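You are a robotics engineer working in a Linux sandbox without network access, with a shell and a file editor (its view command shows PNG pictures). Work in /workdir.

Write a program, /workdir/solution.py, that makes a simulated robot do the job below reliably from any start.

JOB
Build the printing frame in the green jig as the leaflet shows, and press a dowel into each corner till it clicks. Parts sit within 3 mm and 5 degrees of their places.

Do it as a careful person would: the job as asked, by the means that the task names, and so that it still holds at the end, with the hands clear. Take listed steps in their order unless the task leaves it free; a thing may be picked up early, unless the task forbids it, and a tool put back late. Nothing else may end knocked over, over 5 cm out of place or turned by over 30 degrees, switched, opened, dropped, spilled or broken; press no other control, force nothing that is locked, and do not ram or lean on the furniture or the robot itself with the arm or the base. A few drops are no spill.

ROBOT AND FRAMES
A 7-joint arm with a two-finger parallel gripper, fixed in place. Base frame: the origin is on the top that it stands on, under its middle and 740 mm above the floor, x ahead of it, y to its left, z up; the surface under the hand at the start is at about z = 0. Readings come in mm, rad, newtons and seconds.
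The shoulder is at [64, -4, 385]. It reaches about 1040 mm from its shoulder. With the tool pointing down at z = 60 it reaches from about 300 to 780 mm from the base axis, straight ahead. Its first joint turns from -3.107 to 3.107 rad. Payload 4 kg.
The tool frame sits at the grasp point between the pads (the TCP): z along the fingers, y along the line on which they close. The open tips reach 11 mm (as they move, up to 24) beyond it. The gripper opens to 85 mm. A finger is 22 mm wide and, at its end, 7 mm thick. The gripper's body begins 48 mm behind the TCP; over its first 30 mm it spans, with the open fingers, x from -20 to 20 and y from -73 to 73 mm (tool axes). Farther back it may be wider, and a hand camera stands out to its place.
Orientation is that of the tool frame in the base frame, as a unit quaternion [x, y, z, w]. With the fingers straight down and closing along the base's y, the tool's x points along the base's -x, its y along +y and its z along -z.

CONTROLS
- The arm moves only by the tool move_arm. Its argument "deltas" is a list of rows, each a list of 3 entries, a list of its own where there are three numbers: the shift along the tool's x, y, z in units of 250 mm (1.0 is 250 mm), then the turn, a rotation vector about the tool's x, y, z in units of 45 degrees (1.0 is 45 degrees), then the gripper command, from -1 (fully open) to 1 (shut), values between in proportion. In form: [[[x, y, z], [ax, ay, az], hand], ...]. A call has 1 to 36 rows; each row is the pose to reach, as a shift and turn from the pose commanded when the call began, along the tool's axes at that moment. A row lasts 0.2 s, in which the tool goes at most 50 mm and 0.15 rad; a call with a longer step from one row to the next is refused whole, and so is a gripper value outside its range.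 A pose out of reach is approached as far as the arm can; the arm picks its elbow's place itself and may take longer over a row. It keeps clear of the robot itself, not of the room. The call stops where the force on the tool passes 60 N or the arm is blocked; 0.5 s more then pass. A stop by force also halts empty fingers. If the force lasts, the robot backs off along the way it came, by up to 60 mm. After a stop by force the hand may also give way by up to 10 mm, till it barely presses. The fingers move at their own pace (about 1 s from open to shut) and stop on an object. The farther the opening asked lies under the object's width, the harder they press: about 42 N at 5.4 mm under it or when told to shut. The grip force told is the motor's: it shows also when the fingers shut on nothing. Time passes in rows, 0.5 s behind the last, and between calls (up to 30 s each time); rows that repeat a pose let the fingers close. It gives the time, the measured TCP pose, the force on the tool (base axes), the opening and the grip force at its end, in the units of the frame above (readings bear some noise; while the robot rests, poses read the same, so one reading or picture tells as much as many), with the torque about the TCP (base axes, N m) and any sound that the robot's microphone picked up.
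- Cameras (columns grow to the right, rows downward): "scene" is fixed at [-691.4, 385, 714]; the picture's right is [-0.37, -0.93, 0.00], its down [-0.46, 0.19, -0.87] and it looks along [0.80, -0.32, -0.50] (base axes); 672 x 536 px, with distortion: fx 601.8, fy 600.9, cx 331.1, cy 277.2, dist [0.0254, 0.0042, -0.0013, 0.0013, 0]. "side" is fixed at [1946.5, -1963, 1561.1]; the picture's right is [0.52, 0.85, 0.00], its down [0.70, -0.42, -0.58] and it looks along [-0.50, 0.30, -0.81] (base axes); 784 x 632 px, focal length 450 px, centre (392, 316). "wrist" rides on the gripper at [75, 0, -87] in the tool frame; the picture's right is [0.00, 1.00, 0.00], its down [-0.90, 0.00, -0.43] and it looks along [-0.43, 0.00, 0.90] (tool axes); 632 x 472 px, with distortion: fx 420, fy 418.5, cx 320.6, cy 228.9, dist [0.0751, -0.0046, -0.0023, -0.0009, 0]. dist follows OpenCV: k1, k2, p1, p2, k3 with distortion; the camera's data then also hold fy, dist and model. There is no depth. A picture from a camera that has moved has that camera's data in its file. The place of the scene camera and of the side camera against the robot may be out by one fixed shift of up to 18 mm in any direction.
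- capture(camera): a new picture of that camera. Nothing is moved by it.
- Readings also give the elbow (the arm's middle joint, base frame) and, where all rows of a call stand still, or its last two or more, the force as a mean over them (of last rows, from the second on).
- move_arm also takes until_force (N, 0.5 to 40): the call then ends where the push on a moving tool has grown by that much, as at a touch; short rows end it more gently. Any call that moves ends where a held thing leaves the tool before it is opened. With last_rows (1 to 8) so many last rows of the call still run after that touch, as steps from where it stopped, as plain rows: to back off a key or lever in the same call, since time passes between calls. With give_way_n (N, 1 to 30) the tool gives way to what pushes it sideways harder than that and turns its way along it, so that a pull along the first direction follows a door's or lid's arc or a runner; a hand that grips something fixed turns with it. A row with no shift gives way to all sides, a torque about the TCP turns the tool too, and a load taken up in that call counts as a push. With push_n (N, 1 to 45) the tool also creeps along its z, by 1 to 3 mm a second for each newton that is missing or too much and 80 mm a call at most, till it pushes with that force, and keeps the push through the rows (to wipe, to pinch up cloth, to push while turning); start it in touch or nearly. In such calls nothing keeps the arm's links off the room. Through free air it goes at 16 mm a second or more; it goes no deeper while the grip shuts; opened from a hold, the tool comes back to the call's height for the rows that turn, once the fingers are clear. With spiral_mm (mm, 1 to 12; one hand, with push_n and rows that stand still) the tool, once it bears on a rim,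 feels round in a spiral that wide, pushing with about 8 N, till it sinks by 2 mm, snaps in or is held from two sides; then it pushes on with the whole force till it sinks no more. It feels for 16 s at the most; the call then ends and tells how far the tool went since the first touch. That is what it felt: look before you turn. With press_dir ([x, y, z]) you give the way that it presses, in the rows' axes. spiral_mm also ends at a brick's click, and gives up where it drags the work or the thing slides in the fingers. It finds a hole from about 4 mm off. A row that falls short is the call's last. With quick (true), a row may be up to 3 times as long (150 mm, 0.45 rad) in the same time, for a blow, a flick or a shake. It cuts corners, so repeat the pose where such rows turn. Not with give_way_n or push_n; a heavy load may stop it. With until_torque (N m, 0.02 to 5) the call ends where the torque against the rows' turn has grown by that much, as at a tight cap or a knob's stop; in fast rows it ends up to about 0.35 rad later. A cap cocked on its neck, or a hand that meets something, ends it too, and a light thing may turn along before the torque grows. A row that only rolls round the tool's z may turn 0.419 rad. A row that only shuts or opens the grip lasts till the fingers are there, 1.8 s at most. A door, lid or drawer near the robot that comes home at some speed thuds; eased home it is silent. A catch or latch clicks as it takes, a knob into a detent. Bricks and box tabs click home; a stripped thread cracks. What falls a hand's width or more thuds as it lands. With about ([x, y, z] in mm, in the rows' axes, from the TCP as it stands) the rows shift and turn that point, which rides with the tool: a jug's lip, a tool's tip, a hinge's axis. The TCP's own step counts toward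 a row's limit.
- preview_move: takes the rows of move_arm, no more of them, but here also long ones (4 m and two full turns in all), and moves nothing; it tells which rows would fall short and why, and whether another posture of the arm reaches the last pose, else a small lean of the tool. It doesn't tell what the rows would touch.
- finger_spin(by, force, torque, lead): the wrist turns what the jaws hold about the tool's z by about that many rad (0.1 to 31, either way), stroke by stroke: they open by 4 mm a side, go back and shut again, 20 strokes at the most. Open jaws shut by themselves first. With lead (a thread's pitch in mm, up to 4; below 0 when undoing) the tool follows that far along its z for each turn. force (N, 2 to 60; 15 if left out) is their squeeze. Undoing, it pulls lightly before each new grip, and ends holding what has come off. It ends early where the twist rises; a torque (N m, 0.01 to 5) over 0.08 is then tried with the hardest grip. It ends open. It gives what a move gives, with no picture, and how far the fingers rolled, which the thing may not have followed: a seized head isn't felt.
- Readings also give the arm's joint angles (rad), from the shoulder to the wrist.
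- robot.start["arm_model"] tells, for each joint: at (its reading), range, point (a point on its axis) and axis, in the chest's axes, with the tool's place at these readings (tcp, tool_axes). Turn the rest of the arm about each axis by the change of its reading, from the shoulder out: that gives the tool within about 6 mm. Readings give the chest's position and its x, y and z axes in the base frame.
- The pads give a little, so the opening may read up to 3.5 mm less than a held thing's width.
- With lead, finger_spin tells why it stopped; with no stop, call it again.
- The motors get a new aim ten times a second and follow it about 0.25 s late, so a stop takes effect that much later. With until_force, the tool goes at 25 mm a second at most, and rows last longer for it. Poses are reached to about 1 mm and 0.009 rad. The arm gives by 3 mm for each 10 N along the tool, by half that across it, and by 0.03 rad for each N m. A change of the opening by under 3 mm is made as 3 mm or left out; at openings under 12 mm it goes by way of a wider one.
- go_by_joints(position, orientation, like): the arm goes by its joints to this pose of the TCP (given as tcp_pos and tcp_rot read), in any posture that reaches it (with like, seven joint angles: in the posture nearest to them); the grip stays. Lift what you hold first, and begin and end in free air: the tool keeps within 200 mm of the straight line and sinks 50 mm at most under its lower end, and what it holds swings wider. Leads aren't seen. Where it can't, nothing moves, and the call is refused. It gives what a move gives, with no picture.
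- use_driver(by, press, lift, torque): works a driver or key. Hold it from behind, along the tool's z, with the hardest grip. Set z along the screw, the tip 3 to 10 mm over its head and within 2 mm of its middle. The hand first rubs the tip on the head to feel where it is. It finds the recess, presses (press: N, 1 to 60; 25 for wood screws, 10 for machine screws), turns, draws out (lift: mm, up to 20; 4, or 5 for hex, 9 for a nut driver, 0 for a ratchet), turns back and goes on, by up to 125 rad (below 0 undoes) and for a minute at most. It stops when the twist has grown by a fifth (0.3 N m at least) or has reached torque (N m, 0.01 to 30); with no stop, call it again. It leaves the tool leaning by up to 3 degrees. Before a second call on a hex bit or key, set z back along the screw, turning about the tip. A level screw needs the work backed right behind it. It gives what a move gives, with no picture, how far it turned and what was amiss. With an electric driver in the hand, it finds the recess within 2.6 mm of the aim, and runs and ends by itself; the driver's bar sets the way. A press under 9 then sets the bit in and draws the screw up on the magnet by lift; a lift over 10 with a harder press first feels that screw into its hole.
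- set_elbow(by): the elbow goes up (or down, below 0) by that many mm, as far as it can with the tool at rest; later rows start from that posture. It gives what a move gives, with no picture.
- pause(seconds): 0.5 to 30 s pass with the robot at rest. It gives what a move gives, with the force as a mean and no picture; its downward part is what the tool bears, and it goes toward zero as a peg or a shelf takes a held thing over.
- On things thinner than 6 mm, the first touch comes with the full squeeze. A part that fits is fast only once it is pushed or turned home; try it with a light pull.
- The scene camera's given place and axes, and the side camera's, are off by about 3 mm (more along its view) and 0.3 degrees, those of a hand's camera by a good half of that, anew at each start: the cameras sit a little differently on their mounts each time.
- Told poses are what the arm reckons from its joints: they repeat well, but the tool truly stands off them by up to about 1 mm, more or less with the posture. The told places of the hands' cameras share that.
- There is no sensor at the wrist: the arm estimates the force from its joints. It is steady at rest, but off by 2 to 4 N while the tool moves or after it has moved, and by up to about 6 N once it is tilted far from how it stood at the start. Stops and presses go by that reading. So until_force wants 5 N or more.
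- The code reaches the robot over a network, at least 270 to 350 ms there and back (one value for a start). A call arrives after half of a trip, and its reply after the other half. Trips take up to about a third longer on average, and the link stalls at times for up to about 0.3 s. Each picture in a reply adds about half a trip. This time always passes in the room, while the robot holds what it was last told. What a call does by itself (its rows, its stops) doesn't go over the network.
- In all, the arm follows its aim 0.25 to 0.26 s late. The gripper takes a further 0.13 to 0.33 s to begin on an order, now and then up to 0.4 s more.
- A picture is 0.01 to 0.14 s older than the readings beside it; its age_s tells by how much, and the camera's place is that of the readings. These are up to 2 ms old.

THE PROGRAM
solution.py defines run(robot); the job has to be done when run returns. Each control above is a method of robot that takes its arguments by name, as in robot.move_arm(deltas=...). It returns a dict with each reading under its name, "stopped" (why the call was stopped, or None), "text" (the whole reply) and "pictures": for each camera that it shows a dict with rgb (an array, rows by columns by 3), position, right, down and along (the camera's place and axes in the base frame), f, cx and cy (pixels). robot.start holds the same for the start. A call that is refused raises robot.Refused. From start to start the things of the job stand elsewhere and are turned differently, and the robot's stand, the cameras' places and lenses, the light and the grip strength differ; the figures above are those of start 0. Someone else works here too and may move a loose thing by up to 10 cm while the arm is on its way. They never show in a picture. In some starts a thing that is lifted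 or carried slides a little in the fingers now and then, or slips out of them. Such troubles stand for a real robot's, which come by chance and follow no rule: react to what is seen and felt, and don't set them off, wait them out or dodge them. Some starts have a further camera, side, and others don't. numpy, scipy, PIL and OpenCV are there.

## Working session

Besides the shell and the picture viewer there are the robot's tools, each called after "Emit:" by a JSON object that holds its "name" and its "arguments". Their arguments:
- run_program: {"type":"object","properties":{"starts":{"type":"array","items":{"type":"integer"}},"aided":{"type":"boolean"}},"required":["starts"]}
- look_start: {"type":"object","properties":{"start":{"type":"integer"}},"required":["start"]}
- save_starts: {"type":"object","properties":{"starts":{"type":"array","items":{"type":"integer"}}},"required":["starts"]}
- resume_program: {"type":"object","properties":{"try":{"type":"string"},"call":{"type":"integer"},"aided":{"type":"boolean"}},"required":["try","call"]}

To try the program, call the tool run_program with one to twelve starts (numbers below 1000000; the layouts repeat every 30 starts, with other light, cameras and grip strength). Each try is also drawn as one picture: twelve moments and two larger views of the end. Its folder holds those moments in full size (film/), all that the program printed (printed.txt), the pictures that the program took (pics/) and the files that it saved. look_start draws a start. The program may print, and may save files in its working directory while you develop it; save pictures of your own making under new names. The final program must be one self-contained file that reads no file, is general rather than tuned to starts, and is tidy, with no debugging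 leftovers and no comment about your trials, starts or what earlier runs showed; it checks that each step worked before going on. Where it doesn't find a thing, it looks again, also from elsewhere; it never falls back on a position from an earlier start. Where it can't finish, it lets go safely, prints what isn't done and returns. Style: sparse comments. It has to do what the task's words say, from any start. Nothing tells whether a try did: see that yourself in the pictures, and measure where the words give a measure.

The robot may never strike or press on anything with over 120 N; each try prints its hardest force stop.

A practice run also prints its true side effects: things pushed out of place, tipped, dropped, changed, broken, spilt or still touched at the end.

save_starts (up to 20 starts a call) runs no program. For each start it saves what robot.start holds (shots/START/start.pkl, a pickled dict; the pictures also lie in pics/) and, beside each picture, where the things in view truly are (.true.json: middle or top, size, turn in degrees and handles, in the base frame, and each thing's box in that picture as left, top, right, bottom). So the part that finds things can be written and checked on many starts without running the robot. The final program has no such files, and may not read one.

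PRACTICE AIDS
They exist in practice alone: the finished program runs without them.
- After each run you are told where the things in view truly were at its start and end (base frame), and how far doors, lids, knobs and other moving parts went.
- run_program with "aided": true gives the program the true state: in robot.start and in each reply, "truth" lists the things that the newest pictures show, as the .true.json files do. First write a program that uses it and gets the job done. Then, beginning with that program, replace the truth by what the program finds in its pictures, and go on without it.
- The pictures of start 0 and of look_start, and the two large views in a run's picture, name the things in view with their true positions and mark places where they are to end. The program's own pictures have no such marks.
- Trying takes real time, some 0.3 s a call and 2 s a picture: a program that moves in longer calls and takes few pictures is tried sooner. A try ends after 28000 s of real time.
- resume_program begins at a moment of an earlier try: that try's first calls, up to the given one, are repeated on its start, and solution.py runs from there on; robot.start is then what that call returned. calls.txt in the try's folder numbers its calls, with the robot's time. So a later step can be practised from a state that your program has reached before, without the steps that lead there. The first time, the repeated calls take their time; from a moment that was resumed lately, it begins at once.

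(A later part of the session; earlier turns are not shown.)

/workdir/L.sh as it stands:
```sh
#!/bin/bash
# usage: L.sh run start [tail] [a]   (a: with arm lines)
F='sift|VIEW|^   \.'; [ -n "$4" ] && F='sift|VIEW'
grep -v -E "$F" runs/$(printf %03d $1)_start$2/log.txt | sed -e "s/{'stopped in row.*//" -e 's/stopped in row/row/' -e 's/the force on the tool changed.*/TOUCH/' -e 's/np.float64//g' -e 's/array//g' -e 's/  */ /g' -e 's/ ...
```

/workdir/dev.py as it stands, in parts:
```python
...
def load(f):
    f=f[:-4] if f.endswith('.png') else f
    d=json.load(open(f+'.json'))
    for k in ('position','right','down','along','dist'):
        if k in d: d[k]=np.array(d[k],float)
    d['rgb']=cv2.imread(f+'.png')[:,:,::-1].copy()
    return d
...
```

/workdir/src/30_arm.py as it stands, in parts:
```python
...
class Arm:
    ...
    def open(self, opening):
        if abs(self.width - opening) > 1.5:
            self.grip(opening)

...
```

```bash
cd /workdir; cat src/60_look.py src/70_hands.py
```

```text
# ---------------------------------------------------------------- looking round

def ring_of_boxes(inner, height):
    return [Box(flat(60, 0, 0, a) @ shift(inner + 200), (200, 100 + 0.7 * inner, height)) for a in turns(360, 30)]


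class Bench:
    """The arm, its camera and what is known of the things on the table."""

    def __init__(self, robot):
        self.robot, self.arm = robot, Arm(robot)
        self.planner = self.arm.planner
        picture = robot.start["pictures"]["wrist"]
        self.camera = Camera(inv(self.arm.T) @ camera_pose(picture))
        self.view = View(picture, self.camera, self.arm.width)
        self.leaflet = self.jig = self.rack = None
        self.loose, self.laid = [], {}

    def boxes(self, but=()):
        """The boxes of all the low things."""
        parts = [self.jig, self.rack] + self.loose + [self.in_jig(slot) for slot in self.laid if slot not in but]
        return [box for part in parts if part and part not in but for box in part.boxes]

    def screens(self):
        return STAND + (self.leaflet.boxes if self.leaflet else [])

    def in_jig(self, slot):
        return self.laid.get(slot, slot).moved(self.jig.T)

    def carried(self, view):
        return self.arm.held.moved(view.tool).boxes if self.arm.held else []

    def snap(self):
        self.view = View(self.robot.capture(camera="wrist")["pictures"]["wrist"], self.camera, self.arm.width)
        note_view(self.view)
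        return self.view

    def travel(self, options):
        """Goes to the cheapest of the options (cost, pose, posture) that there is a way to; gives its index."""
        self.planner.things = self.boxes()
        costs = [cost + 0.4 * np.abs(q - self.arm.q).max() + 0.08 * np.abs(q - self.arm.q).sum()
                 for cost, _, q in options]
        for k in np.argsort(costs)[:5]:
            if self.arm.go(*options[k][1:]):
                return k
        raise Trouble("there is no way for the arm")

    def look(self, points, distance, unlike=(), apart=25 * DEG, like=()):
        """Takes a picture of the points from about that far, and from a side unlike that of other views."""
        points = np.atleast_2d(points)
        centre = (points.min(0) + points.max(0)) / 2
        if not self.arm.held:
            self.arm.open(85)
        view, choices = self.view.imagined(np.eye(4), self.arm.width), []
        sight = view.rays([(view.centre[0], 0.34 * view.size[1])])[0]
        ahead = np.arctan2(-sight[0], sight[2])
        for yaw, pitch, roll, far in grid(turns(360, 22.5), np.array([-30, -15, 0, 15, 30]) * DEG,
                                          np.array([-25, 0, 25]) * DEG, [1, 1.25]):
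            T = turn(z=yaw) @ DOWNWARD @ turn(x=roll) @ turn(y=ahead + pitch)
            ray = T[:3, :3] @ sight
            T[:3, 3] = centre - far * distance * ray - T[:3, :3] @ view.eye
            cost = 10 * (1 + ray[2]) + 2 * (far - 1)
            cost += sum(10 * max(0, apart - np.arccos(min(1, ray @ unit(centre - other.eye)))) for other in unlike)
            cost += sum(1 + T[:2, 0] @ other.tool[:2, 0] for other in like)
            choices.append((cost + 12 * (1 - view.imagined(T).sees(points, self.screens()).mean()), T))
        self.planner.things, options = self.boxes(), []
        for cost, T in sorted(choices, key=lambda choice: choice[0]):
            if len(options) > 20 and cost > min(option[0] for option in options) + 1:
                break
            postures, _, strains = self.planner.follow([T])
            if len(postures):
                clear = self.planner.gap(postures, self.arm.spheres()) > 22
                options += [(cost + strain, T, q) for q, strain in zip(postures[clear], strains[clear])]
        self.travel(options)
        return self.snap()

    def sweep(self, azimuths, radius=470):
        return [self.look((60 + radius * np.cos(a), radius * np.sin(a), 0) + grid([-60, 60], [-60, 60], [0]), 620)
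                for a in np.array(azimuths) * DEG]

    def survey(self):
        """Finds the leaflet and the jig, and calibrates the camera on the jig. Gives the wide views."""
        self.arm.line(raised(self.arm.aim, max(0, 400 - self.arm.aim[2, 3])))
        self.planner.room = ring_of_boxes(300, 262) + ring_of_boxes(700, 2000)
        views, jig, leaflet = [self.view], None, None
        for azimuths in ((130, 85, 45, 5, -35), (-60, -15, 25, 65, 105, 155)):
            views += self.sweep(azimuths)
            for view in views:
                view.note_grey()
            leaflet = find_leaflet(views)
            self.leaflet = Part(LEAFLET, leaflet.T) if leaflet and leaflet.share > 0.25 else None
            jig = find_jig(views, WORKSPACE, self.screens())
            if self.leaflet and jig and jig.share > 0.5:
                break
        if not self.leaflet or not jig or jig.share <= 0.5:
            raise Trouble("the jig or the leaflet is not to be seen")
        wall = Box(flat(*self.leaflet.at[:2], 0, heading(self.leaflet.T)) @ shift(y=600), (1200, 490, 2000))
        self.planner.room = self.leaflet.boxes + [wall]
        self.jig = Part(JIG, levelled(jig.T))
        close = []
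        for _ in range(3):
            close.append(self.look(self.jig_corners(), 360, like=close[-1:], unlike=close, apart=18 * DEG))
        self.jig.T = levelled(calibrate(self.camera, views + close, self.jig.T, self.screens()))
        return views

    def jig_corners(self):
        return apply(self.jig.T, grid([-165, 0, 165], [-115, 0, 115], [DECK]))

    def wooden_areas(self, views):
        areas = blots(views, WORKSPACE, 15, woodness, self.screens() + self.frame_boxes() + self.jig.boxes, 2500)
        return [area for area in areas if self.within_reach(area.mean(0))]

    def frame_boxes(self):
        return [box for slot in self.laid for box in self.in_jig(slot).boxes]

    def take_stock(self, views):
        """Finds the rack, and looks closely at whatever the views show of wood."""
        rack = find_rack(views, WORKSPACE, self.screens() + self.jig.boxes)
        self.rack = Part(RACK, levelled(rack.T)) if rack and rack.share > 0.5 else None
        for area in self.wooden_areas(views):
            self.scan(area)

    def within_reach(self, xy):
        point = np.r_[xy, 30, 0][None]
        return 130 < norm(xy - self.arm.kin.shoulder[:2]) < 900 and clearance(point, self.planner.room) > 0

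    def scan(self, area, unlike=()):
        """Looks at an area from above and notes the loose parts in it."""
        view = self.look(grid(*np.linspace(*area, 4).T, [15]), np.clip(0.65 * norm(area[1] - area[0]), 270, 400), unlike)
        self.take_note(view, area + [[-100], [100]])

    def take_note(self, view, area):
        screens = self.screens() + self.carried(view)
        walls = screens + self.jig.boxes + self.frame_boxes()
        self.loose = [part for part in self.loose if (np.clip(part.at[:2], *area) != part.at[:2]).any()
                      or view.sees(part.core, walls).mean() < (0.9 if part.shape is DOWEL else 0.5)]
        self.check_rack(view, area)
        taken = self.frame_boxes() + [box for part in self.loose for box in part.boxes]
        rack = [block((-14, 14), (-95, 95), (0, 40)).moved(self.rack.T)] if self.rack else []
        for level in (30.0, FRAME_TOP + 6)[:1 + (norm(area.mean(0) - self.jig.at[:2]) < 250)]:
            bars = find_bars(self.wanted(LONG, SHORT), [view], area, screens, taken + rack, level)
            self.loose += bars
            taken += [box for bar in bars for box in bar.boxes]
        sockets = [self.rack.T @ shift(0, y, 23) for y in (-75, -25, 25, 75)] if self.rack else []
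        self.loose += find_dowels([view], area, screens, self.boxes(), sockets, taken)
        for part in self.loose:
            log("loose", part.shape.name, part.at, np.degrees(Rotation.from_matrix(part.T[:3, :3]).as_euler("ZYX")))

    def wanted(self, *shapes):
        return [shape for shape in shapes if any(slot not in self.laid for slot in slots_for(shape))]

    def check_rack(self, view, area):
        if self.rack and not view.sees(apply(self.rack.T, [(0, -60, 18), (0, 60, 18)])).all():
            return
        boxes = self.screens() + self.jig.boxes + self.frame_boxes() + self.carried(view)
        fit = self.rack and Fit(RACK, self.rack.T, [view], (3, 3, 0.5, 0.05, 0.05, 1), boxes)
        if not fit or fit.share < 0.45:
            fit = find_rack([view], area, boxes)
        log("rack fit", fit and (fit.share, fit.T[:3, 3]))
        if fit and fit.share > 0.45:
            self.rack = Part(RACK, levelled(fit.T))

    def refit_jig(self, view, loose=(3, 3, 0.4, 0.05, 0.05, 1), hidden=()):
        boxes = self.screens() + self.boxes(but=[self.jig]) + self.carried(view) + list(hidden)
        return Fit(JIG, self.jig.T, [view], loose, boxes)

    def inspect(self, expected=()):
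        """Looks at the jig from above and notes where it stands and where the bars lie in it."""
        hidden = [box for slot in expected for box in self.in_jig(slot).boxes]
        view = self.look(self.jig_corners(), 330)
        fit = self.refit_jig(view, hidden=hidden)
        log("inspect jig", fit.share, fit.T[:3, 3], heading(fit.T) / DEG)
        if fit.share < 0.55:
            views = [self.look(self.jig_corners(), 560, unlike=[view]), view]
            fit = find_jig(views, around(self.jig.at, 420), self.screens())
            if not fit or fit.share < 0.4:
                raise Trouble("the jig is not to be seen")
            twin = np.cos(heading(fit.T) - heading(self.jig.T)) < 0
            self.jig.T = levelled(fit.T) @ turn(z=np.pi * twin)
            view = self.look(self.jig_corners(), 330)
            fit = self.refit_jig(view, hidden=hidden)
        self.jig.T = levelled(fit.T)
        for slot in SLOTS[:4]:
            if slot in self.laid or slot in expected:
                self.check_bar(slot, view, hidden if slot in self.laid else [])
        return view

    def check_bar(self, slot, view, hidden):
        """Notes a bar as laid where the view shows it seated, and as gone where the jig shows through."""
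        bar, boxes = self.in_jig(slot), self.screens() + self.boxes(but=[slot]) + self.carried(view) + hidden
        fit = Fit(slot.shape, bar.T, [view], (1.5, 1.5, 0.5, 0.3, 0.1, 0.6), boxes, (4, 2.5, 1.5, 1))
        off = misfit(slot.shape, self.jig.T @ slot.T, fit.T)
        log("check", slot.shape.name, fit.share, off, (inv(self.jig.T) @ fit.T)[:3, 3])
        if fit.share > 0.7 and off.max() < 2.6:
            T = inv(self.jig.T) @ fit.T
            self.laid[slot] = Part(slot.shape, raised(levelled(T), BAR_LEVEL))
        elif view.sample(greenness(view), view.project(bar.core)).mean() > 0.4:
            self.laid.pop(slot, None)


def misfit(shape, A, B):
    """How far the ends of a bar at B lie from those at A: along, across and above it."""
    ends = np.array([(-0.5, 0, 0), (0.5, 0, 0)]) * shape.length
    D = inv(A) @ B
    return np.abs(apply(D @ turn(z=np.pi * (D[0, 0] < 0)), ends) - ends).max(0)


# ---------------------------------------------------------------- taking and carrying

class Held(Part):
    """A part in the tool's frame, with its width between the fingers."""

    def __init__(self, shape, tool, width):
        super().__init__(shape, inv(tool))
        self.width = width
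        self.release = width + 11


class Grip:
    """A way to take a part: the tool's pose in the part's frame, and how the part then sits in the tool."""

    def __init__(self, cost, tool, opening, held):
        self.cost, self.tool, self.opening, self.held = cost, tool, opening, held


class Leg:
    """A way from free air to a working pose and out again, with the postures that trace it."""

    def __init__(self, way_in, way_out, first, last, cost):
        self.way_in, self.way_out, self.T = way_in, way_out, way_out[0]
        self.first, self.last, self.cost = first, last, cost


def fingertips(pitch, width, roll=0.0):
    """Pose of a tool that points down, with the lowest corners of its pads at the origin's height."""
    return shift(z=11 * abs(np.sin(pitch))) @ turn(x=roll) @ DOWNWARD @ turn(y=pitch) @ shift(z=-tip_reach(width))


def least_gap(spheres, corners, boxes, step=12.0, floor=0.0):
    return clearance(swept(spheres, trace(list(corners), step)), boxes, floor).min()


def hover_height(held):
    """How far above its place a part is clear of what it goes between."""
    return 28.0 if held and held.shape is SHORT else 17.0


class Hands(Bench):
    """Takes parts up and brings them to their places."""

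    def way_up(self, T, hand, held, boxes, high):
        """Corners of a clear way from T into free air; it slides out low from under whatever overhangs."""
        fixed, up = self.planner.fixed(), unit(UP - T[:3, 1] * T[2, 1])
        spheres, lean = np.r_[hand, load_spheres(held)], np.r_[hand, load_spheres(held) - (0, 0, 0, 3)]
        low = pose(hover_height(held) * up) @ T
        if least_gap(lean, [T, low], fixed, floor=-np.inf) < 4:
            return None
        for reach in (0, 30, 60, 100, 150):
            ways = [[T, low, pose(reach * side + 32 * up) @ T, pose(reach * side + high * up) @ T]
                    for side in circle(12 if reach else 1)]
            ways = [way for way in ways if least_gap(spheres, way[-1:], fixed) > 18]
            gaps = [min(least_gap(lean, way[1:3], fixed) - 4, least_gap(spheres, way[2:], fixed) - 6,
                        least_gap(spheres, way[1:], boxes) + 10 * (reach == 0) - 2) for way in ways]
            if max(gaps, default=0) > 0:
                return ways[np.argmax(gaps)]
        return None

    def leg(self, T, coming, leaving, boxes, high=80):
        """A leg to the tool pose T; coming and leaving are the opening and the part held on either way."""
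        ways, crowding = [], 0.0
        up = unit(UP - T[:3, 1] * T[2, 1])
        hands = [hand_spheres(opening, fine=True) for opening, _ in (coming, leaving)]
        for hand in hands:
            low = pose(1.8 * up) @ T
            if clearance(placed(hand, low), boxes) < 1.2 or least_gap(hand, [low, pose(40 * up) @ T], boxes, 4) < 1.2:
                return None
            crowding = max(crowding, 5 - least_gap(hand, [pose(5 * up) @ T, pose(20 * up) @ T], boxes, 5))
        if not len(self.arm.kin.postures(T)):
            return None
        for hand, (_, held) in zip(hands, (coming, leaving)):
            ways.append(self.way_up(T, hand, held, boxes, high))
            if ways[-1] is None:
                return None
        way_in, way_out = ways[0][::-1], ways[1]
        first, last, cost = self.planner.follow(trace(way_in + way_out[1:], 45))
        return Leg(way_in, way_out, first, last, cost + 0.5 * crowding) if len(first) else None

    def legs_for(self, held, goals, but=()):
        """Legs that put the held part at one of the goals."""
        boxes = self.boxes(but)
        legs = [self.leg(goal @ inv(held.T), (held.width, held), (held.release, None), boxes) for goal in goals]
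        return [leg for leg in legs if leg]

    def choose(self, part, grips, goals):
        """The cheapest grip that takes the part and can also put it at a goal, as (cost, grip, leg); or None."""
        boxes, best, known = self.boxes(but=[part]), None, {}
        for grip in sorted(grips, key=lambda grip: grip.cost):
            if best and grip.cost > best[0] - 1.2:
                break
            key = grip.held.T.round(2).tobytes()
            if known.get(key) == []:
                continue
            pick = self.leg(part.T @ grip.tool, (grip.opening, None), (grip.held.width, grip.held), boxes)
            if not pick:
                continue
            if key not in known:
                known[key] = self.legs_for(grip.held, goals(grip.held), [part])
            if known[key]:
                first, cost = (np.concatenate([getattr(leg, name) for leg in known[key]]) for name in ("first", "cost"))
                pick.cost += (cost + 0.3 * np.abs(pick.last[:, None] - first).max(2)).min(1)
                if not best or grip.cost + pick.cost.min() < best[0]:
                    best = grip.cost + pick.cost.min(), grip, pick
        log("choose", part.at, best and (round(best[0], 1), round(best[1].cost, 1), best[1].held.width, best[1].opening, best[1].held.T[:3, 3], best[2].T[:3, 2], len(known)))
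        return best

    def enter(self, legs):
        """Goes to the start of the cheapest leg."""
        options = [(cost, leg.way_in[0], q) for leg in legs for q, cost in zip(leg.first, leg.cost)]
        return [leg for leg in legs for _ in leg.first][self.travel(options)]

    def approach(self, part, choice, choose, refit, opening=0):
        """Goes over a loose part and looks at it again. Gives the grip, and the leg put right by that look."""
        for _ in range(3):
            _, grip, leg = choice
            self.arm.open(max(grip.opening, opening))
            self.enter([leg])
            views = part.views[-1:] + [self.snap()]
            fit = refit(views)
            log("hover fit", fit.share, fit.last_share, fit.T[:3, 3], fit.T[:3, 3] - part.at, np.degrees(rotvec(fit.T @ inv(part.T))))
            if fit.last_share < 0.55:
                raise Trouble("the " + part.shape.name + " is not where it was")
            change, part.T, part.views = fit.T @ inv(part.T), fit.T, views
            if norm(apply(change, leg.T[:3, 3]) - leg.T[:3, 3]) < 2.5 and norm(rotvec(change)) < 5 * DEG:
                self.arm.open(grip.opening)
                way_in, way_out = ([change @ T for T in way] for way in (leg.way_in, leg.way_out))
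                return grip, Leg(way_in, way_out, leg.first, leg.last, leg.cost)
            choice = choose()
            if not choice:
                break
        raise Trouble("no grip reaches the " + part.shape.name)

    def close_on(self, part, grip):
        self.arm.grip(0)
        if not -3.5 < self.arm.width - grip.held.width < 3:
            raise Trouble("the fingers did not close on the " + part.shape.name)
        self.loose.remove(part)
        self.arm.held = copy.copy(grip.held)

    def holds(self):
        return bool(self.arm.held) and -4.5 < self.arm.width - self.arm.held.width < 3

    def check_hold(self):
        if not self.holds():
            raise Trouble("the " + self.arm.held.shape.name + " left the fingers")

    def let_go(self, leg):
        """Opens the fingers and leaves by the leg's way out."""
        held, self.arm.held = self.arm.held, None
        self.arm.grip(held.release)
        start = pose((self.arm.aim[:3, 3] - leg.T[:3, 3]) * (1, 1, 0))
        self.arm.path([raised(self.arm.aim, 14)] + [start @ T for T in leg.way_out[2:]], 15)

    def spare_places(self, shape, upright=False):
        """Free places along the middle of the jig, where a part can be put down and taken anew."""
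        if upright:
            places = [flat(u, 0, DECK + DOWEL_LENGTH / 2, yaw) for u in (0, -50, 50) for yaw in turns(360, 45)]
        elif shape is DOWEL:
            places = [lying(u, 0, DECK + DOWEL_RADIUS, yaw) for u in (0, -50, 50) for yaw in turns(360, 30)]
        else:
            places = [flat(0, 0, BAR_LEVEL, yaw + twin) for yaw in (0, -0.15, 0.15) for twin in (0, np.pi)]
        boxes = self.boxes(but=[self.jig])
        places = [self.jig.T @ T for T in places]
        return [T for T in places if clearance(placed(shape.spheres, T), boxes, -np.inf) > 12]

    def lay_down(self, places):
        """Lays the held part at one of the places and looks at it there."""
        held = self.arm.held
        legs = self.legs_for(held, places)
        if not legs:
            raise Trouble("there is no place to put the " + held.shape.name + " down")
        leg = self.enter(legs)
        self.check_hold()
        self.arm.path(leg.way_in[1:-1], 15)
        self.arm.touch(raised(leg.T, -4), 6, 3)
        self.let_go(leg)
        self.scan(around((leg.T @ held.T)[:3, 3], 110))
```

```bash
cd /workdir; cat src/75_bars.py src/80_dowels.py
```

```text
# ---------------------------------------------------------------- bars

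def bar_grips(shape):
    """Grips across the bar. Those toward the camera's end show the hole and the jig's stops in one picture."""
    offsets = {56: 0, 64: 0.3, 45: 0.8, 15: 2.5, -25: 3} if shape is LONG else {28: 0, 42: 0.3, 15: 1, -10: 2.5, -35: 3}
    grips = []
    for offset, depth, pitch, roll, opening, flip in grid(list(offsets), [15, 11], [0, -12, 12, -24, 24, -35, 35],
                                                          [0, -8, 8, -16, 16, -24, 24], [46, 37], [0, np.pi]):
        cost = offsets[offset] + (depth < 15) * 0.6 + abs(pitch) / 25 + abs(roll) / 3.5 + (opening < 40) * 1.2
        at = shift(offset, 0, BAR_HEIGHT / 2 - depth)
        if roll == 0 or opening > 40:
            held = Held(shape, at @ fingertips(pitch * DEG, BAR_WIDTH), BAR_WIDTH)
            grips.append(Grip(cost, turn(z=flip) @ at @ fingertips(pitch * DEG, BAR_WIDTH, roll * DEG), opening, held))
    return grips


def fit_held_bar(held, view, wood):
    """Fits the bar where it was in the fingers and, if that is poor, also where it may have slid to."""
    def fit(T, reaches):
        return Fit(held.shape, view.tool @ T, [view], (3, 0.7, 1.5, 1, 1.5, 0.7), reaches=reaches, alike=wood)

    fits = [fit(held.T, (1.8, 1.2, 0.8, 0.8))]
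    for along, pitch in sorted(grid(np.arange(-18, 19, 6), np.arange(-18, 19, 6)), key=norm):
        if max(f.share for f in fits) > 0.92:
            break
        slid = shift(z=15) @ turn(y=pitch * DEG) @ shift(z=-15) @ held.T @ shift(along)
        fits.append(fit(slid, (4.5, 3, 1.8, 1.2, 0.8)))
    doubts = [0] + [0.05 + 0.008 * misfit(held.shape, view.tool @ held.T, f.T)[0] for f in fits[1:]]
    best = fits[np.argmax([f.share - doubt for f, doubt in zip(fits, doubts)])]
    return best if best is fits[0] else fit(inv(view.tool) @ best.T, (2.5, 1.8, 1.2, 0.8))


class Bars(Hands):
    """Lays the bars."""

    def bar_goal(self, slot):
        """Where a bar belongs in the jig; a short one also follows the holes of the long ones."""
        if slot.shape is LONG:
            return shift(y=0.25 * np.sign(slot.at[1])) @ slot.T
        holes = [apply(self.laid[bar].T, (np.sign(slot.at[0]) * LONG.hole_at, 0, 0)) for bar in slots_for(LONG)]
        x, y, _ = np.mean(holes, 0)
        return blend(slot.T, flat(x, y, slot.at[2], np.arctan2(*(holes[1] - holes[0])[1::-1])), 0.6)

    def bar_goals(self, slot):
        return [self.jig.T @ self.bar_goal(slot) @ turn(z=twin) for twin in (0, np.pi)]

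    def take_bar(self, bar, choice, choose):
        def refit(views):
            return Fit(bar.shape, bar.T, views, (3, 3, 2, 2, 1, 1.5), self.screens() + self.boxes(but=[bar]))

        grip, leg = self.approach(bar, choice, choose, refit)
        self.arm.path(leg.way_in[:2])
        if self.arm.touch(leg.way_in[2], 10) or self.arm.touch(leg.T, 10):
            raise Trouble("the fingers met something beside the " + bar.shape.name)
        self.close_on(bar, grip)
        self.arm.path(leg.way_out[1:], 15)
        self.gauge_bar(self.snap())

    def gauge_bar(self, view):
        """Measures how the bar sits in the fingers. Gives its pose."""
        self.check_hold()
        held = self.arm.held
        best = fit_held_bar(held, view, self.frame_boxes())
        log("gauge", best.share, best.count, misfit(held.shape, view.tool @ held.T, best.T), (inv(held.T) @ inv(view.tool) @ best.T)[:3, 3],
            np.degrees(rotvec(inv(held.T) @ inv(view.tool) @ best.T)))
        if best.share > 0.55:
            held.T = inv(view.tool) @ best.T
        return view.tool @ held.T

    def sight_bar(self, slot):
        """The held bar and its place, as one picture shows them; no place where the jig is not where it was."""
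        view = self.snap()
        bar = self.gauge_bar(view)
        jig = self.refit_jig(view, (1.5, 1.5, 0.6, 0.1, 0.1, 0.15))
        log("jig in hand view", jig.share, jig.count, (inv(self.jig.T) @ jig.T)[:3, 3], np.degrees(rotvec(inv(self.jig.T) @ jig.T)))
        goal = jig.T @ self.bar_goal(slot)
        return bar, goal @ turn(z=np.pi * (goal[:3, 0] @ bar[:3, 0] < 0)) if jig.share > 0.45 else None

    def line_up(self, slot, height):
        """Brings the held bar to that height over its place. Gives the place, or None."""
        for _ in range(2):
            bar, goal = self.sight_bar(slot)
            if goal is None:
                return None
            off = misfit(slot.shape, raised(goal, height), bar)
            log("line up", off)
            if off[:2].max() < 0.6 and off[2] < 1.5:
                break
            self.arm.path([raised(goal, height) @ inv(bar) @ self.arm.aim], 10)
        return goal

    def tuck_in(self, goal, tool):
        """Lowers one end of a short bar and moves it up to its long bar, so that the other end has room."""
        ways = []
        for end in (-1, 1):
            corner = shift(end * (SHORT.length / 2 - LAP))
            way = [goal @ shift(end * along, 0, height) @ corner @ turn(y=end * slope * DEG) @ inv(corner) @ tool
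                   for along, height, slope in ((-2.5, 28, 0), (-2.5, 18, 4.5), (1, 18, 4.5), (1, 17, 0))]
            if len(self.planner.follow(way, self.arm.q)[0]):
                ways.append((min(least_gap(self.arm.spheres(), way, self.planner.fixed()), 15) - norm(way[1] - way[3]).sum() / 100, way))
        if ways and max(gap for gap, _ in ways) > 1:
            self.arm.path(max(ways, key=lambda way: way[0])[1], 3)
            self.arm.touch(goal @ shift(0, 0, 12) @ tool, 7, 3)

    def seat_bar(self, slot, goal, height):
        """Sets the bar down from that height; False where it does not go down to its place."""
        tool = inv(raised(goal, height)) @ self.arm.aim
        if slot.shape is SHORT:
            self.tuck_in(goal, tool)
        for radius in (0, 1.4, 2.4):
            if radius:
                self.arm.wiggle(radius, 1.5)
            self.arm.touch(raised(goal, -1) @ tool, 7, 3)
            bar, seen = self.sight_bar(slot)
            off = misfit(slot.shape, goal if seen is None else seen, bar)
            log("set down", radius, off)
            if off[2] < 4.5:
                if seen is not None and slot.shape is SHORT and 0.9 < off[1] < 6:
                    self.arm.line(levelled(seen) @ inv(levelled(bar)) @ self.arm.aim, 1.5)
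                return True
        return False

    def put_bar(self, slot):
        held = self.arm.held
        for _ in range(4):
            legs = self.legs_for(held, self.bar_goals(slot))
            if not legs:
                raise Trouble("the " + slot.shape.name + " cannot be laid in this grip")
            leg, planned = self.enter(legs), held.T
            self.gauge_bar(self.snap())
            if misfit(slot.shape, planned, held.T).max() > 4:
                continue
            self.arm.path(leg.way_in[1:-1], 15)
            goal = self.line_up(slot, hover_height(held))
            if goal is not None and self.seat_bar(slot, goal, hover_height(held)):
                self.let_go(leg)
                self.inspect([slot])
                if slot not in self.laid:
                    raise Trouble("the " + slot.shape.name + " does not lie in its place")
                return
            self.arm.path(leg.way_in[-2::-1], 15)
            self.inspect()
        raise Trouble("the " + slot.shape.name + " did not go into its place")


# ---------------------------------------------------------------- dowels

DOWEL_WIDTH = 2 * DOWEL_RADIUS
LENGTHWISE = turn(y=-np.pi / 2)
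PRESS_LIMIT = 52.0

# Where to try for a hole, ahead of the tool and beside it; the camera judges the first less well.
PECKS = [(0, 0), (-1.8, 0), (1.8, 0), (-0.9, 1.6), (0.9, -1.6), (0.9, 1.6), (-0.9, -1.6), (-3.6, 0), (3.6, 0),
         (-2.7, 1.6), (2.7, -1.6), (2.7, 1.6), (-2.7, -1.6), (-5.4, 0), (5.4, 0)]


def setting_grips(dowel):
    """Grips that leave one end free for the hole; in the fingers, the dowel's z points away from that end."""
    grips = []
    if stands(dowel.T):
        for yaw, pitch, opening in grid(turns(360, 22.5), np.array([0, -15, 15, -30, 30, -45, 45]) * DEG, [26, 19]):
            tool = shift(z=3 - 4 * abs(np.sin(pitch))) @ fingertips(pitch, DOWEL_WIDTH)
            grips.append(Grip(abs(pitch) + (opening < 20), turn(z=yaw) @ tool, opening, Held(DOWEL, tool, DOWEL_WIDTH)))
        return grips
    for pitch, corner, opening, flip in grid(np.array([45, 50, 40, 35]) * DEG, [-9.5, -11.5], [26, 19], [0, np.pi]):
        tool = shift(corner + 11 * np.cos(pitch), 0, -DOWEL_RADIUS) @ fingertips(pitch, DOWEL_WIDTH)
        cost = 6 * abs(pitch - 45 * DEG) + 0.4 * (corner < -10) + (opening < 20)
        held = Held(DOWEL, LENGTHWISE @ turn(z=np.pi) @ tool, DOWEL_WIDTH)
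        grips.append(Grip(cost, LENGTHWISE @ turn(z=flip) @ tool, opening, held))
    return grips


@lru_cache(maxsize=1)
def shifting_grips():
    """Grips that only serve to move a lying dowel: by its sides, or by its ends where it lies against something."""
    grips = []
    for ends, pitch, offset, lift in grid([0, 1], np.array([0, -15, 15, -30, 30]) * DEG, np.arange(-20, 21, 4), [0, 2.5]):
        width = DOWEL_LENGTH if ends else DOWEL_WIDTH
        tool = turn(z=ends * np.pi / 2) @ shift(offset, 0, lift - DOWEL_RADIUS) @ fingertips(pitch, width)
        touched = 2.8 * circle(12)[:, [2, 0, 1]] if ends else span(-15, 15, 1.5)[:, None] * (1, 0, 0) - UP
        x, _, z = apply(inv(tool), touched).T
        cover = np.mean((np.abs(x) < 11) & (z < tip_reach(width)))
        if cover > 0.3:
            cost = 1.5 * abs(pitch) + 0.02 * abs(offset) + 4 * (1 - cover) + 0.3 * lift + 1.2 * ends
            held = Held(DOWEL, LENGTHWISE @ tool, width)
            for play, flip, skew in grid([15, 8], [0, np.pi], np.array([0, -10, 10, -20, 20]) * DEG):
                opening = width + play + (DOWEL_WIDTH if ends else 22) * abs(np.sin(skew))
                grips.append(Grip(cost + (play < 10) + 6 * abs(skew), LENGTHWISE @ turn(z=flip + skew) @ tool, opening, held))
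    return grips


def free_length(held):
    """How far the dowel stands out beyond the pads."""
    corners = grid([-11, 11], [0], [tip_reach(DOWEL_WIDTH)])
    return apply(inv(held.T), corners)[:, 2].min() + DOWEL_LENGTH / 2


def set_depth(held):
    return min(free_length(held) - 1.5, 10.5)


class Dowels(Bars):
    """Sets the dowels and presses them home."""

    def __init__(self, robot):
        super().__init__(robot)
        self.home = set()

    def hole(self, slot, view=None):
        """The middle of a corner's hole at the top of the frame, as last seen or as the view shows it (else None)."""
        bar = next(bar for bar in slots_for(SHORT) if bar.at[0] == slot.at[0])
        T = self.in_jig(bar).T
        if view:
            boxes = self.screens() + self.boxes(but=[bar, slot]) + self.carried(view)
            fit = Fit(SHORT, T, [view], (1.5, 1.5, 0.4, 0.1, 0.1, 0.3), boxes, (4, 2.5, 1.5, 1, 0.8))
            log("sight hole", fit.share, fit.count, (inv(T) @ fit.T)[:3, 3], np.degrees(rotvec(inv(T) @ fit.T)))
            if fit.share < 0.5:
                return None
            T = fit.T
        holes = apply(T, [(s * SHORT.hole_at, 0, BAR_HEIGHT / 2) for s in (-1, 1)])
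        return np.r_[holes[norm(holes - self.in_jig(slot).at).argmin(), :2], FRAME_TOP]

    def hole_goals(self, slot, held):
        centre = self.hole(slot) + (DOWEL_LENGTH / 2 - set_depth(held)) * UP
        return [pose(centre) @ turn(z=yaw) for yaw in turns(360, 22.5)]

    def regrip_places(self):
        """Spare places from which a dowel can well be taken by one end."""
        boxes, rated = self.boxes(), []
        for T in self.spare_places(DOWEL):
            grips = [grip for grip in setting_grips(Part(DOWEL, T)) if grip.cost < 0.1]
            legs = [self.leg(T @ grip.tool, (grip.opening, None), (DOWEL_WIDTH, grip.held), boxes) for grip in grips]
            if any(legs):
                rated.append((min(leg.cost.min() for leg in legs if leg), T))
            if len(rated) >= 8:
                break
        return [T for _, T in sorted(rated, key=lambda place: place[0])]

    def take_dowel(self, dowel, choice, choose):
        def refit(views):
            return fit_dowel(dowel.T, views, self.screens(), self.boxes(but=[dowel]), 3)

        grip, leg = self.approach(dowel, choice, choose, refit, 45)
        growth = (tip_reach(grip.held.width) - tip_reach(grip.opening)) * -leg.T[2, 2]
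        self.arm.path(leg.way_in[:2])
        touched = self.arm.touch(leg.way_in[2], 8) or self.arm.touch(raised(leg.T, 4), 8)
        touched = touched or (not stands(dowel.T) and self.arm.touch(raised(leg.T, -4 - growth), 6, 1.5))
        log("touch at", touched, self.arm.T[:3, 3] - leg.T[:3, 3], growth)
        if touched and self.arm.T[2, 3] + growth - leg.T[2, 3] > 2.8:
            raise Trouble("the fingers met something beside the dowel")
        if not touched or growth > 0.8:
            self.arm.line(raised(self.arm.aim, growth) if touched else leg.T, 3)
        self.close_on(dowel, grip)
        self.arm.path(leg.way_out[1:], 12)
        self.check_hold()

    def draw_out(self, dowel):
        """Draws a dowel that leaves no room for a grip into the open, with the shut fingers on its back."""
        boxes, hand, options = self.boxes(but=[dowel]), hand_spheres(0, fine=True), []
        for yaw, side, length in grid(turns(360, 15), [0, -3, 3, -6, 6], [30, 60, 100, 140]):
            ahead = turn(z=yaw)[:3, 0]
            T = pose(dowel.at + DOWEL_RADIUS * UP) @ turn(z=yaw) @ shift(y=side) @ fingertips(0, 0)
            end = dowel.at + length * ahead
            room = min(clearance(np.r_[end[:2], max(end[2], 9), 0][None], boxes, -np.inf), 30)
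            cost = abs(side) / 6 + length / 100 - room / 8 - 3 * abs(ahead @ dowel.T[:3, 2])
            options.append((cost, T, pose(length * ahead)))
        for _, T, way in sorted(options, key=lambda option: option[0]):
            if least_gap(hand, [T, way @ T], boxes, 6) < 1:
                continue
            for tool in (T, T @ turn(z=np.pi)):
                leg, last = (self.leg(P, (0, None), (0, None), boxes) for P in (tool, way @ tool))
                if leg and last:
                    self.arm.open(0)
                    self.enter([leg])
                    self.arm.path(leg.way_in[1:-1], 15)
                    if self.arm.touch(raised(tool, -3), 6, 2):
                        self.arm.line(way @ raised(self.arm.aim, -2), 5, until_force=15)
                    self.arm.path([raised(self.arm.aim, 30)])
                    return self.scan(around((dowel.at + way[:3, 3] / 2), 130))
        raise Trouble("no grip reaches a dowel")

    def gauge_dowel(self, view):
        """Measures how the dowel sits in the fingers."""
        self.check_hold()
        held = self.arm.held
        T = view.tool @ held.T
        fit = Fit(DOWEL, T, [view], (0.15, 0.5, 1.5, 1, 0.6, 0.01), (), (2.5, 1.5, 1, 0.8))
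        if fit.share < 0.7:
            slid = [Fit(DOWEL, T @ shift(z=along), [view], (3, 0.5, 3, 1, 8, 0.01), (), (3, 2, 1.5, 1, 0.8))
                    for along in (0, -4, 4, -8, 8)]
            fit = max([fit] + slid, key=lambda f: f.share - 0.1 * (f is not fit))
        log("gauge dowel", fit.share, fit.count, (inv(T) @ fit.T)[:3, 3], np.degrees(rotvec(inv(T) @ fit.T)))
        if fit.share > 0.6:
            held.T = inv(view.tool) @ fit.T

    def set_dowel(self, slot):
        """Stands the held dowel in a corner's hole."""
        held = self.arm.held
        for _ in range(3):
            legs = self.legs_for(held, self.hole_goals(slot, held)) if set_depth(held) > 6 else []
            if not legs:
                break
            leg, planned = self.enter(legs), held.T
            view = self.snap()
            self.gauge_dowel(view)
            hole = self.hole(slot, view)
            if hole is None:
                self.inspect()
                continue
            if norm(rotvec(inv(planned) @ held.T)) > 5 * DEG or norm((held.T - planned)[:3, 3]) > 3:
                continue
            depth = set_depth(held)
            goal = pose(hole + (DOWEL_LENGTH / 2 - depth) * UP, (leg.T @ planned)[:3, :3]) @ inv(held.T)
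            log("aim change", goal[:3, 3] - leg.T[:3, 3], depth)
            self.arm.path([goal @ inv(leg.T) @ T for T in leg.way_in[1:-1]], 15)
            if self.find_hole(goal, depth):
                self.match_holes(slot, hole)
                self.let_go(leg)
                self.laid[slot] = Part(DOWEL, raised(slot.T, 10))
                return
            self.arm.path(leg.way_in[-2::-1], 15)
            break
        raise Trouble("the dowel did not go into its hole")

    def find_hole(self, goal, depth):
        """Dabs the dowel down lightly at and round the goal till it sinks in. It is lifted between, so as to drag nothing."""
        beside = goal[:3, 1]
        ahead = np.cross(UP, beside)
        for a, b in PECKS:
            T = pose(a * ahead + b * beside) @ goal
            above, dab = raised(T, depth + 4), raised(T, depth - 4.5)
            way = [raised(self.arm.aim, above[2, 3] - self.arm.aim[2, 3]), above]
            self.arm.rows(trace([self.arm.aim] + way, 6)[1:] + between(above, dab, 1.8) + [dab])
            self.check_hold()
            log("peck", a, b, self.arm.T[:3, 3] - dab[:3, 3], self.arm.force)
            if self.arm.T[2, 3] - dab[2, 3] < 1.9:
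                self.arm.touch(T, 9, 2)
                log("left", self.arm.T[:3, 3] - T[:3, 3], self.arm.force)
                return True
        return False

    def match_holes(self, slot, upper):
        """Draws the short bar along by the dowel, till its hole lies over that of the long bar."""
        bar = next(bar for bar in slots_for(LONG) if bar.at[1] == slot.at[1])
        holes = apply(self.in_jig(bar).T, [(s * LONG.hole_at, 0, 0) for s in (-1, 1)])
        way = (holes[norm(holes - upper).argmin()] - self.hole(slot)) * (1, 1, 0)
        log("match", way)
        if norm(way) > 1.2:
            self.arm.line(pose(way) @ self.arm.aim, 1)

    def press_legs(self, slot):
        """Legs that bring the shut fingers, as upright as may be, to the top of a dowel that is home."""
        top, boxes, legs = self.hole(slot) + (DOWEL_TOP - FRAME_TOP) * UP, self.boxes(but=[slot]), []
        for tilt in np.array([0, 8, 16, 24, 30]) * DEG:
            for yaw, side in grid(turns(360, 30), [-1, 1] if tilt else [0]):
                T = pose(top) @ turn(z=yaw) @ DOWNWARD @ turn(y=side * tilt) @ shift(z=-tip_reach(0))
                leg = self.leg(T, (0, None), (0, None), boxes, 70)
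                if leg:
                    leg.cost += 5 * tilt
                    legs.append(leg)
            if min((leg.cost.min() for leg in legs), default=9) < 5 * tilt + 1.5:
                break
        return legs

    def sight_dowel(self, slot, view):
        """Where the view shows the dowel standing in its corner; None where it does not."""
        boxes, foot = self.screens() + self.boxes(but=[slot]), self.hole(slot) * (1, 1, 0)
        fits = [fit_dowel(pose(foot + (slot.at[2] + above) * UP), [view], boxes, []) for above in (0, 6, 10)]
        fit = max(fits, key=lambda fit: fit.share)
        log("sight dowel", fit.share, fit.T[:3, 3] - foot, fit.T[:3, 2])
        return fit.T[:3, 3] if fit.share > 0.4 else None

    def press_dowel(self, slot):
        """Presses a standing dowel with the shut fingers till it clicks."""
        legs = self.press_legs(slot)
        if not legs:
            raise Trouble("the dowel cannot be reached from above")
        self.arm.open(0)
        leg = self.enter(legs)
        if self.sight_dowel(slot, self.snap()) is None:
            if self.sight_dowel(slot, self.inspect()) is None:
                del self.laid[slot]
            raise Trouble("the dowel does not stand where it was set")
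        self.arm.path(leg.way_in[1:2] + [raised(leg.T, 22)])
        self.arm.clicked = False
        for radius in (0, 2, 3, 4, 3):
            if not self.arm.touch(raised(leg.T, -5), 6, 3):
                break
            if radius:
                self.arm.wiggle(radius, 2)
            log("press touch", radius, self.arm.T[:3, 3] - leg.T[:3, 3], self.arm.force)
            above = self.push() - leg.T[2, 3]
            log("pushed", self.arm.clicked, above, self.arm.force)
            self.arm.line(raised(leg.T, above + 4), 6)
            if self.arm.clicked or abs(above + 1) < 2:
                self.home.add(slot)
                self.laid[slot] = slot
                break
        self.arm.path([raised(leg.T, 22)] + leg.way_out[2:])
        if slot not in self.home:
            raise Trouble("the dowel did not click")

    def push(self):
        """Bears down ever harder till something clicks or the limit is reached. Gives the tool's height."""
        for step in (6, 4, 3, 3, 2, 2, 2, 2, 2, 2):
            if not self.arm.line(raised(self.arm.aim, -step), 1.5, dwell=2):
                break
            if self.arm.clicked or self.arm.force[2] > PRESS_LIMIT:
                break
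        return self.arm.T[2, 3]
```

```bash
cd /workdir; cat src/90_main.py; cat dev.py | head -80; ls runs | tail -8; ls runs/018_start0
```

```text
# ---------------------------------------------------------------- the job

class Builder(Dowels):
    """Works through the leaflet's steps, and looks again whenever one fails."""

    def __init__(self, robot):
        super().__init__(robot)
        self.doubts = []
        self.failed = []

    def missing(self):
        return [slot for slot in SLOTS if slot not in (self.home if slot.shape is DOWEL else self.laid)]

    def build(self):
        self.take_stock(self.survey())
        self.work()

    def work(self):
        troubles = 0
        while self.missing():
            slots = [slot for slot in self.missing() if slot.shape is self.missing()[0].shape]
            try:
                if troubles and self.doubts:
                    self.recover()
                self.step(slots)
            except Trouble as why:
                troubles += 1
                log("TROUBLE", why)
                if troubles > 24:
                    raise
                self.doubts.append(self.arm.T[:2, 3].copy())
        self.inspect()

    def step(self, slots):
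        shape = slots[0].shape
        log("=====", shape.name, [slot.at for slot in slots])
        standing = [slot for slot in slots if slot in self.laid]
        if standing:
            return self.press_dowel(standing[0])
        parts = self.locate(shape)
        take, put = (self.take_dowel, self.set_dowel) if shape is DOWEL else (self.take_bar, self.put_bar)
        for slot in slots:
            for part in parts:
                if self.fetch(part, take, *self.direct(part, slot)):
                    put(slot)
                    if shape is SHORT and not self.wanted(SHORT):
                        save_state(self, "bars")
                        self.scan_dowels()
                    return
        places = self.regrip_places() if shape is DOWEL else self.spare_places(shape)
        for part in parts:
            if self.fetch(part, take, shifting_grips() if shape is DOWEL else bar_grips(shape), lambda held: places):
                return self.lay_down(places)
        self.failed.append(parts[0].at)
        if shape is DOWEL and sum(norm(parts[0].at - at) < 15 for at in self.failed) == 2:
            return self.draw_out(parts[0])
        self.loose = [part for part in self.loose if part not in parts]
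        self.doubts += [part.at[:2] for part in parts]
        raise Trouble("no grip reaches a " + shape.name)

    def direct(self, part, slot):
        """The grips and goals with which a part goes straight to its slot."""
        if part.shape is DOWEL:
            return setting_grips(part), lambda held: self.hole_goals(slot, held)
        return bar_grips(part.shape), lambda held: self.bar_goals(slot)

    def fetch(self, part, take, grips, goals):
        def choose():
            return self.choose(part, grips, goals)

        choice = choose()
        if choice:
            try:
                take(part, choice, choose)
            except Trouble:
                self.failed.append(part.at)
                self.doubts.append(part.at[:2])
                raise
        return bool(choice)

    def scan_dowels(self):
        spots = np.array([part.at[:2] for part in self.loose if part.shape is DOWEL])
        if len(spots):
            self.scan(np.array([spots.min(0) - 50, spots.max(0) + 50]))

    def locate(self, shape):
        """The loose parts of a shape, those that gave no trouble first; searches where none is known."""
        def known():
            return [part for part in self.loose if part.shape is shape]

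        areas = self.search_areas(shape)
        while not known():
            area = next(areas, None)
            if area is None:
                raise Trouble("no " + shape.name + " is to be found")
            self.scan(area)
        return sorted(known(), key=lambda part: (sum(norm(part.at - at) < 15 for at in self.failed), norm(part.at - self.jig.at)))

    def search_areas(self, shape):
        if self.rack and shape is not LONG:
            yield around(apply(self.rack.T, (20, 0, 0)), 160)
        yield around(self.jig.at, 200)
        views = self.sweep((130, 85, 45, 5, -35))
        yield from self.wooden_areas(views)
        for view in views * (shape is DOWEL):
            for area in blots([view], WORKSPACE, 8, pinkness, self.screens() + self.frame_boxes(), 90, 3.0):
                if self.within_reach(area.mean(0)):
                    yield around(area.mean(0), 90)
        places = [xy for xy in grid(np.arange(-300, 900, 200), np.arange(-500, 900, 200)) if self.within_reach(xy)]
        for xy in sorted(places, key=lambda xy: norm(xy - self.jig.at[:2]))[:14]:
            yield around(xy, 140)

    def back_off(self):
        """Opens fingers that hold nothing that they should, and rises into free air."""
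        arm = self.arm
        if not self.holds():
            arm.held = None
            if arm.opening == 0 and arm.width > 3:
                arm.grip(min(85, arm.width + 10))
        arm.line(raised(arm.aim, 3), 3)
        arm.aim = arm.T.copy()
        if arm.aim[2, 3] < 110:
            way = self.way_up(arm.aim, hand_spheres(arm.width, fine=True), arm.held, [], 75)
            if way:
                arm.path(way[1:], 15)

    def recover(self):
        """Frees the hand, and looks at the jig and wherever something went wrong."""
        self.back_off()
        if self.arm.held:
            self.put_away()
        self.take_note(self.inspect(), around(self.jig.at, 240))
        while self.doubts:
            xy = self.doubts[-1]
            self.doubts = [other for other in self.doubts if norm(other - xy) > 90]
            if norm(xy - self.jig.at[:2]) > 140:
                self.scan(around(xy, 170))

    def put_away(self):
        held = self.arm.held
        places = self.spare_places(held.shape)
        if held.shape is DOWEL and not self.legs_for(held, places):
            places = self.spare_places(DOWEL, upright=True)
        self.lay_down(places)


def run(robot):
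    builder = Builder(robot)
    try:
        builder.build()
    except Trouble as why:
        print("Stopped:", why)
    for slot in builder.missing():
        print("Not done: a", slot.shape.name, "at", slot.at[:2], "in the jig")
import json,cv2,numpy as np,pickle
def load(f):
    f=f[:-4] if f.endswith('.png') else f
    d=json.load(open(f+'.json'))
    for k in ('position','right','down','along','dist'):
        if k in d: d[k]=np.array(d[k],float)
    d['rgb']=cv2.imread(f+'.png')[:,:,::-1].copy()
    return d
def K(d): return np.array([[d['f'],0,d['cx']],[0,d.get('fy',d['f']),d['cy']],[0,0,1]])
def Rm(d): return np.array([d['right'],d['down'],d['along']])
def proj(d,P):
    P=np.asarray(P,float).reshape(-1,3); c=(P-d['position'])@Rm(d).T
    return cv2.projectPoints(c,np.zeros(3),np.zeros(3),K(d),d.get('dist',np.zeros(5)))[0].reshape(-1,2)
def ray(d,uv):
    n=cv2.undistortPoints(np.array(uv,float).reshape(-1,1,2),K(d),d.get('dist',np.zeros(5))).reshape(-1,2)
    return np.c_[n,np.ones(len(n))]@Rm(d)
def onz(d,uv,z):
    r=ray(d,uv); return d['position']+r*((z-d['position'][2])/r[:,2])[:,None]
def tri(obs):
    A=np.zeros((3,3));b=np.zeros(3)
    for d,uv in obs:
        r=ray(d,uv)[0]; r/=np.linalg.norm(r); M=np.eye(3)-np.outer(r,r); A+=M; b+=M@d['position']
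    p=np.linalg.solve(A,b); return p,[np.round(proj(d,p)[0]-uv,1) for d,uv in obs]
def ortho(d,c,yaw,half,z,s):
    u=np.array([np.cos(yaw),np.sin(yaw),0]);v=np.array([-np.sin(yaw),np.cos(yaw),0])
    X,Y=np.meshgrid(np.arange(-half[0],half[0],1/s),-np.arange(-half[1],half[1],1/s))
    P=np.array([c[0],c[1],z])+X[...,None]*u+Y[...,None]*v
    q=proj(d,P).reshape(X.shape+(2,)).astype(np.float32)
    return cv2.remap(d['rgb'],q[...,0],q[...,1],cv2.INTER_CUBIC)
import glob,os
def run_views(R,L,only=None,calibrated=False):
    info=json.load(open(R+'/views.json')); cam=L['Camera'](np.array(info[0]['mount']))
    F=sorted(glob.glob(R+'/pics/*wrist.png'),key=lambda f:int(os.path.basename(f).split('_')[0])); info=[dict(opening=85)]+info
    V=[]
    for i,(f,d) in enumerate(zip(F,info)):
        if i<6 or only is None or i in only:
            v=L['View'](load(f),cam,d['opening']); v.file=f
        else: v=None
        V.append(v)
    for v in V[:6]: v.note_grey()
    if calibrated: cam.error=np.array(info[-1]['error'])
    return cam,V
def truths(R,s):
    th=json.load(open('/workdir/truth.json'))[str(s)]
    if os.path.exists(R+'/truth.json'):
        for t in json.load(open(R+'/truth.json')):
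            if not any(t['name']==u['name'] and t['centre']==u['centre'] for u in th): th.append(t)
    return th
def draw(v,fits,L,s=2,crop=None):
    im=cv2.resize(np.clip(v.raw*1.25,0,255).astype(np.uint8)[...,::-1],None,fx=s,fy=s,interpolation=cv2.INTER_CUBIC)
    im=np.ascontiguousarray(im); cs=cv2.findContours((cv2.resize(v.free,None,fx=s,fy=s)<.5).astype(np.uint8),0,1)[0]; cv2.drawContours(im,cs,-1,(255,255,0),1)
    allp=[]
    for shape,f in fits:
        for m,P,h in zip(f.matches,f.poses,f.hits):
            if m.view is not v: continue
            for i in m.expected:
                p=(v.project(L['apply'](P,shape.edges[i,0]))+.5)*s-.5; allp.append(p)
                cv2.circle(im,tuple(np.round(p*16).astype(int)),16,(255,80,0) if i in h else (0,0,255),-1,cv2.LINE_AA,4)
    if crop and allp:
        c=np.mean(allp,0); im=cv2.getRectSubPix(im,(crop,crop),tuple(map(float,c)))
    return im
def tile(ims,cols,f='v/a.png'):
    ims=list(ims)+[np.zeros_like(ims[0])]*(-len(ims)%cols)
    cv2.imwrite(f,np.vstack([np.hstack(ims[i:i+cols]) for i in range(0,len(ims),cols)]))
def edge_table(shape,items,L,reach=3,sym=(0,0)):
    """items: (view,T); prints how far the found edge lies outside the model edge, mm"""
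    G={}
    for v,T in items:
        m=L['Match'](v,shape,T,reach,L['STAND']); r=-m.misses(T)
        e=shape.edges[m.index]; k=((v.project(L['apply'](T,e[:,0]+e[:,3]))-v.project(L['apply'](T,e[:,0])))*m.normal).sum(1)
        for (p,t,f,fl,sg),x in zip(e,r/k):
            p=p.copy(); fl=fl.copy()
            for i in (0,1):
                if sym[i] and p[i]<0: p[i]*=-1; fl[i]*=-1
            ax=np.abs(fl).argmax()
            hole=tuple(sg)==tuple(L['PALE']) and any(np.hypot(*(p[:2]-h))<6 for h in getattr(shape,'holes_',[]))
            key=('hole',round(p[2]),'%s%s'%('+-'[int(fl[ax]<0)],'xyz'[ax]),0) if hole else ('edge',round(p[2]),'%s%s'%('+-'[int(fl[ax]<0)],'xyz'[ax]),round(p[ax],1))
            G.setdefault(key,[]).append(x)
    for k in sorted(G): print(k,len(G[k]),np.percentile(G[k],[25,50,75]))
014_start18
015_start18
016_start18
017_start18
018_start0
018_start1
018_start12
018_start18
calls.txt
film
film.png
log.txt
pics
printed.txt
solution.py
state_bars.pkl
views.json
```

```bash
cd /workdir; ./L.sh 18 0 400 | awk '/STATE/{f=1} f' | head -150
```

```text
(no output)
```

```bash
cd /workdir; python3 -c "
import json
T=json.load(open('truth.json'))
for s in ('0','18','1','12'):
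    print(s)
    for t in T[s]:
        print('  ',t['name'],t['centre'],t['yaw'],t.get('tilt'))
"
```

```text
0
   frame jig [258.0, 201.0, 16.0] -88.0 0
   long frame bar [-39.0, 315.0, 18.0] 91.0 0
   short frame bar [596.0, 247.0, 18.0] 95.0 0
   long frame bar [27.0, 316.0, 18.0] 91.0 0
   short frame bar [658.0, 253.0, 18.0] 95.0 0
   beech dowel [513.0, 187.0, 11.0] 178.0 90
   beech dowel [540.0, 345.0, 11.0] 34.0 90
   beech dowel [559.0, 133.0, 11.0] 63.0 90
   beech dowel [557.0, 174.0, 11.0] 1.0 90
   frame leaflet [331.0, 508.0, 133.0] -2.0 0
   dowel board [595.0, 247.0, 9.0] 5.0 0
18
   frame jig [275.0, 290.0, 16.0] 0.0 0
   long frame bar [-72.0, 425.0, 18.0] 94.0 0
   short frame bar [577.0, 296.0, 18.0] 90.0 0
   long frame bar [13.0, 339.0, 18.0] 89.0 0
   short frame bar [635.0, 184.0, 18.0] -86.0 0
   beech dowel [489.0, 274.0, 11.0] -14.0 90
   beech dowel [478.0, 168.0, 5.0] -13.0 90
   beech dowel [471.0, 214.0, 5.0] -178.0 90
   beech dowel [458.0, 410.0, 5.0] -12.0 90
   dowel board [576.0, 296.0, 9.0] 0.0 0
   frame leaflet [387.0, 576.0, 133.0] -2.0 0
1
   frame jig [429.0, -73.0, 16.0] 60.0 0
   long frame bar [224.0, 254.0, 18.0] 46.0 0
   short frame bar [687.0, -239.0, 18.0] 30.0 0
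   long frame bar [329.0, 276.0, 18.0] -139.0 0
   short frame bar [702.0, -298.0, 18.0] -149.0 0
   beech dowel [668.0, -211.0, 11.0] -110.0 90
   beech dowel [707.0, -182.0, 11.0] -79.0 90
   beech dowel [565.0, -236.0, 11.0] -123.0 90
   beech dowel [719.0, -145.0, 23.0] 30.0 0
   frame leaflet [661.0, 168.0, 133.0] -44.0 0
12
   frame jig [325.0, 240.0, 16.0] 0.0 0
   long frame bar [15.0, 307.0, 18.0] 95.0 0
   short frame bar [614.0, 284.0, 18.0] 86.0 0
   long frame bar [81.0, 312.0, 18.0] 95.0 0
   short frame bar [676.0, 280.0, 18.0] 86.0 0
   beech dowel [506.0, 356.0, 5.0] -4.0 90
   beech dowel [583.0, 325.0, 11.0] 41.0 90
   beech dowel [549.0, 184.0, 11.0] 73.0 90
   beech dowel [652.0, 159.0, 9.0] -121.0 106
   dowel board [613.0, 284.0, 9.0] -4.0 0
```

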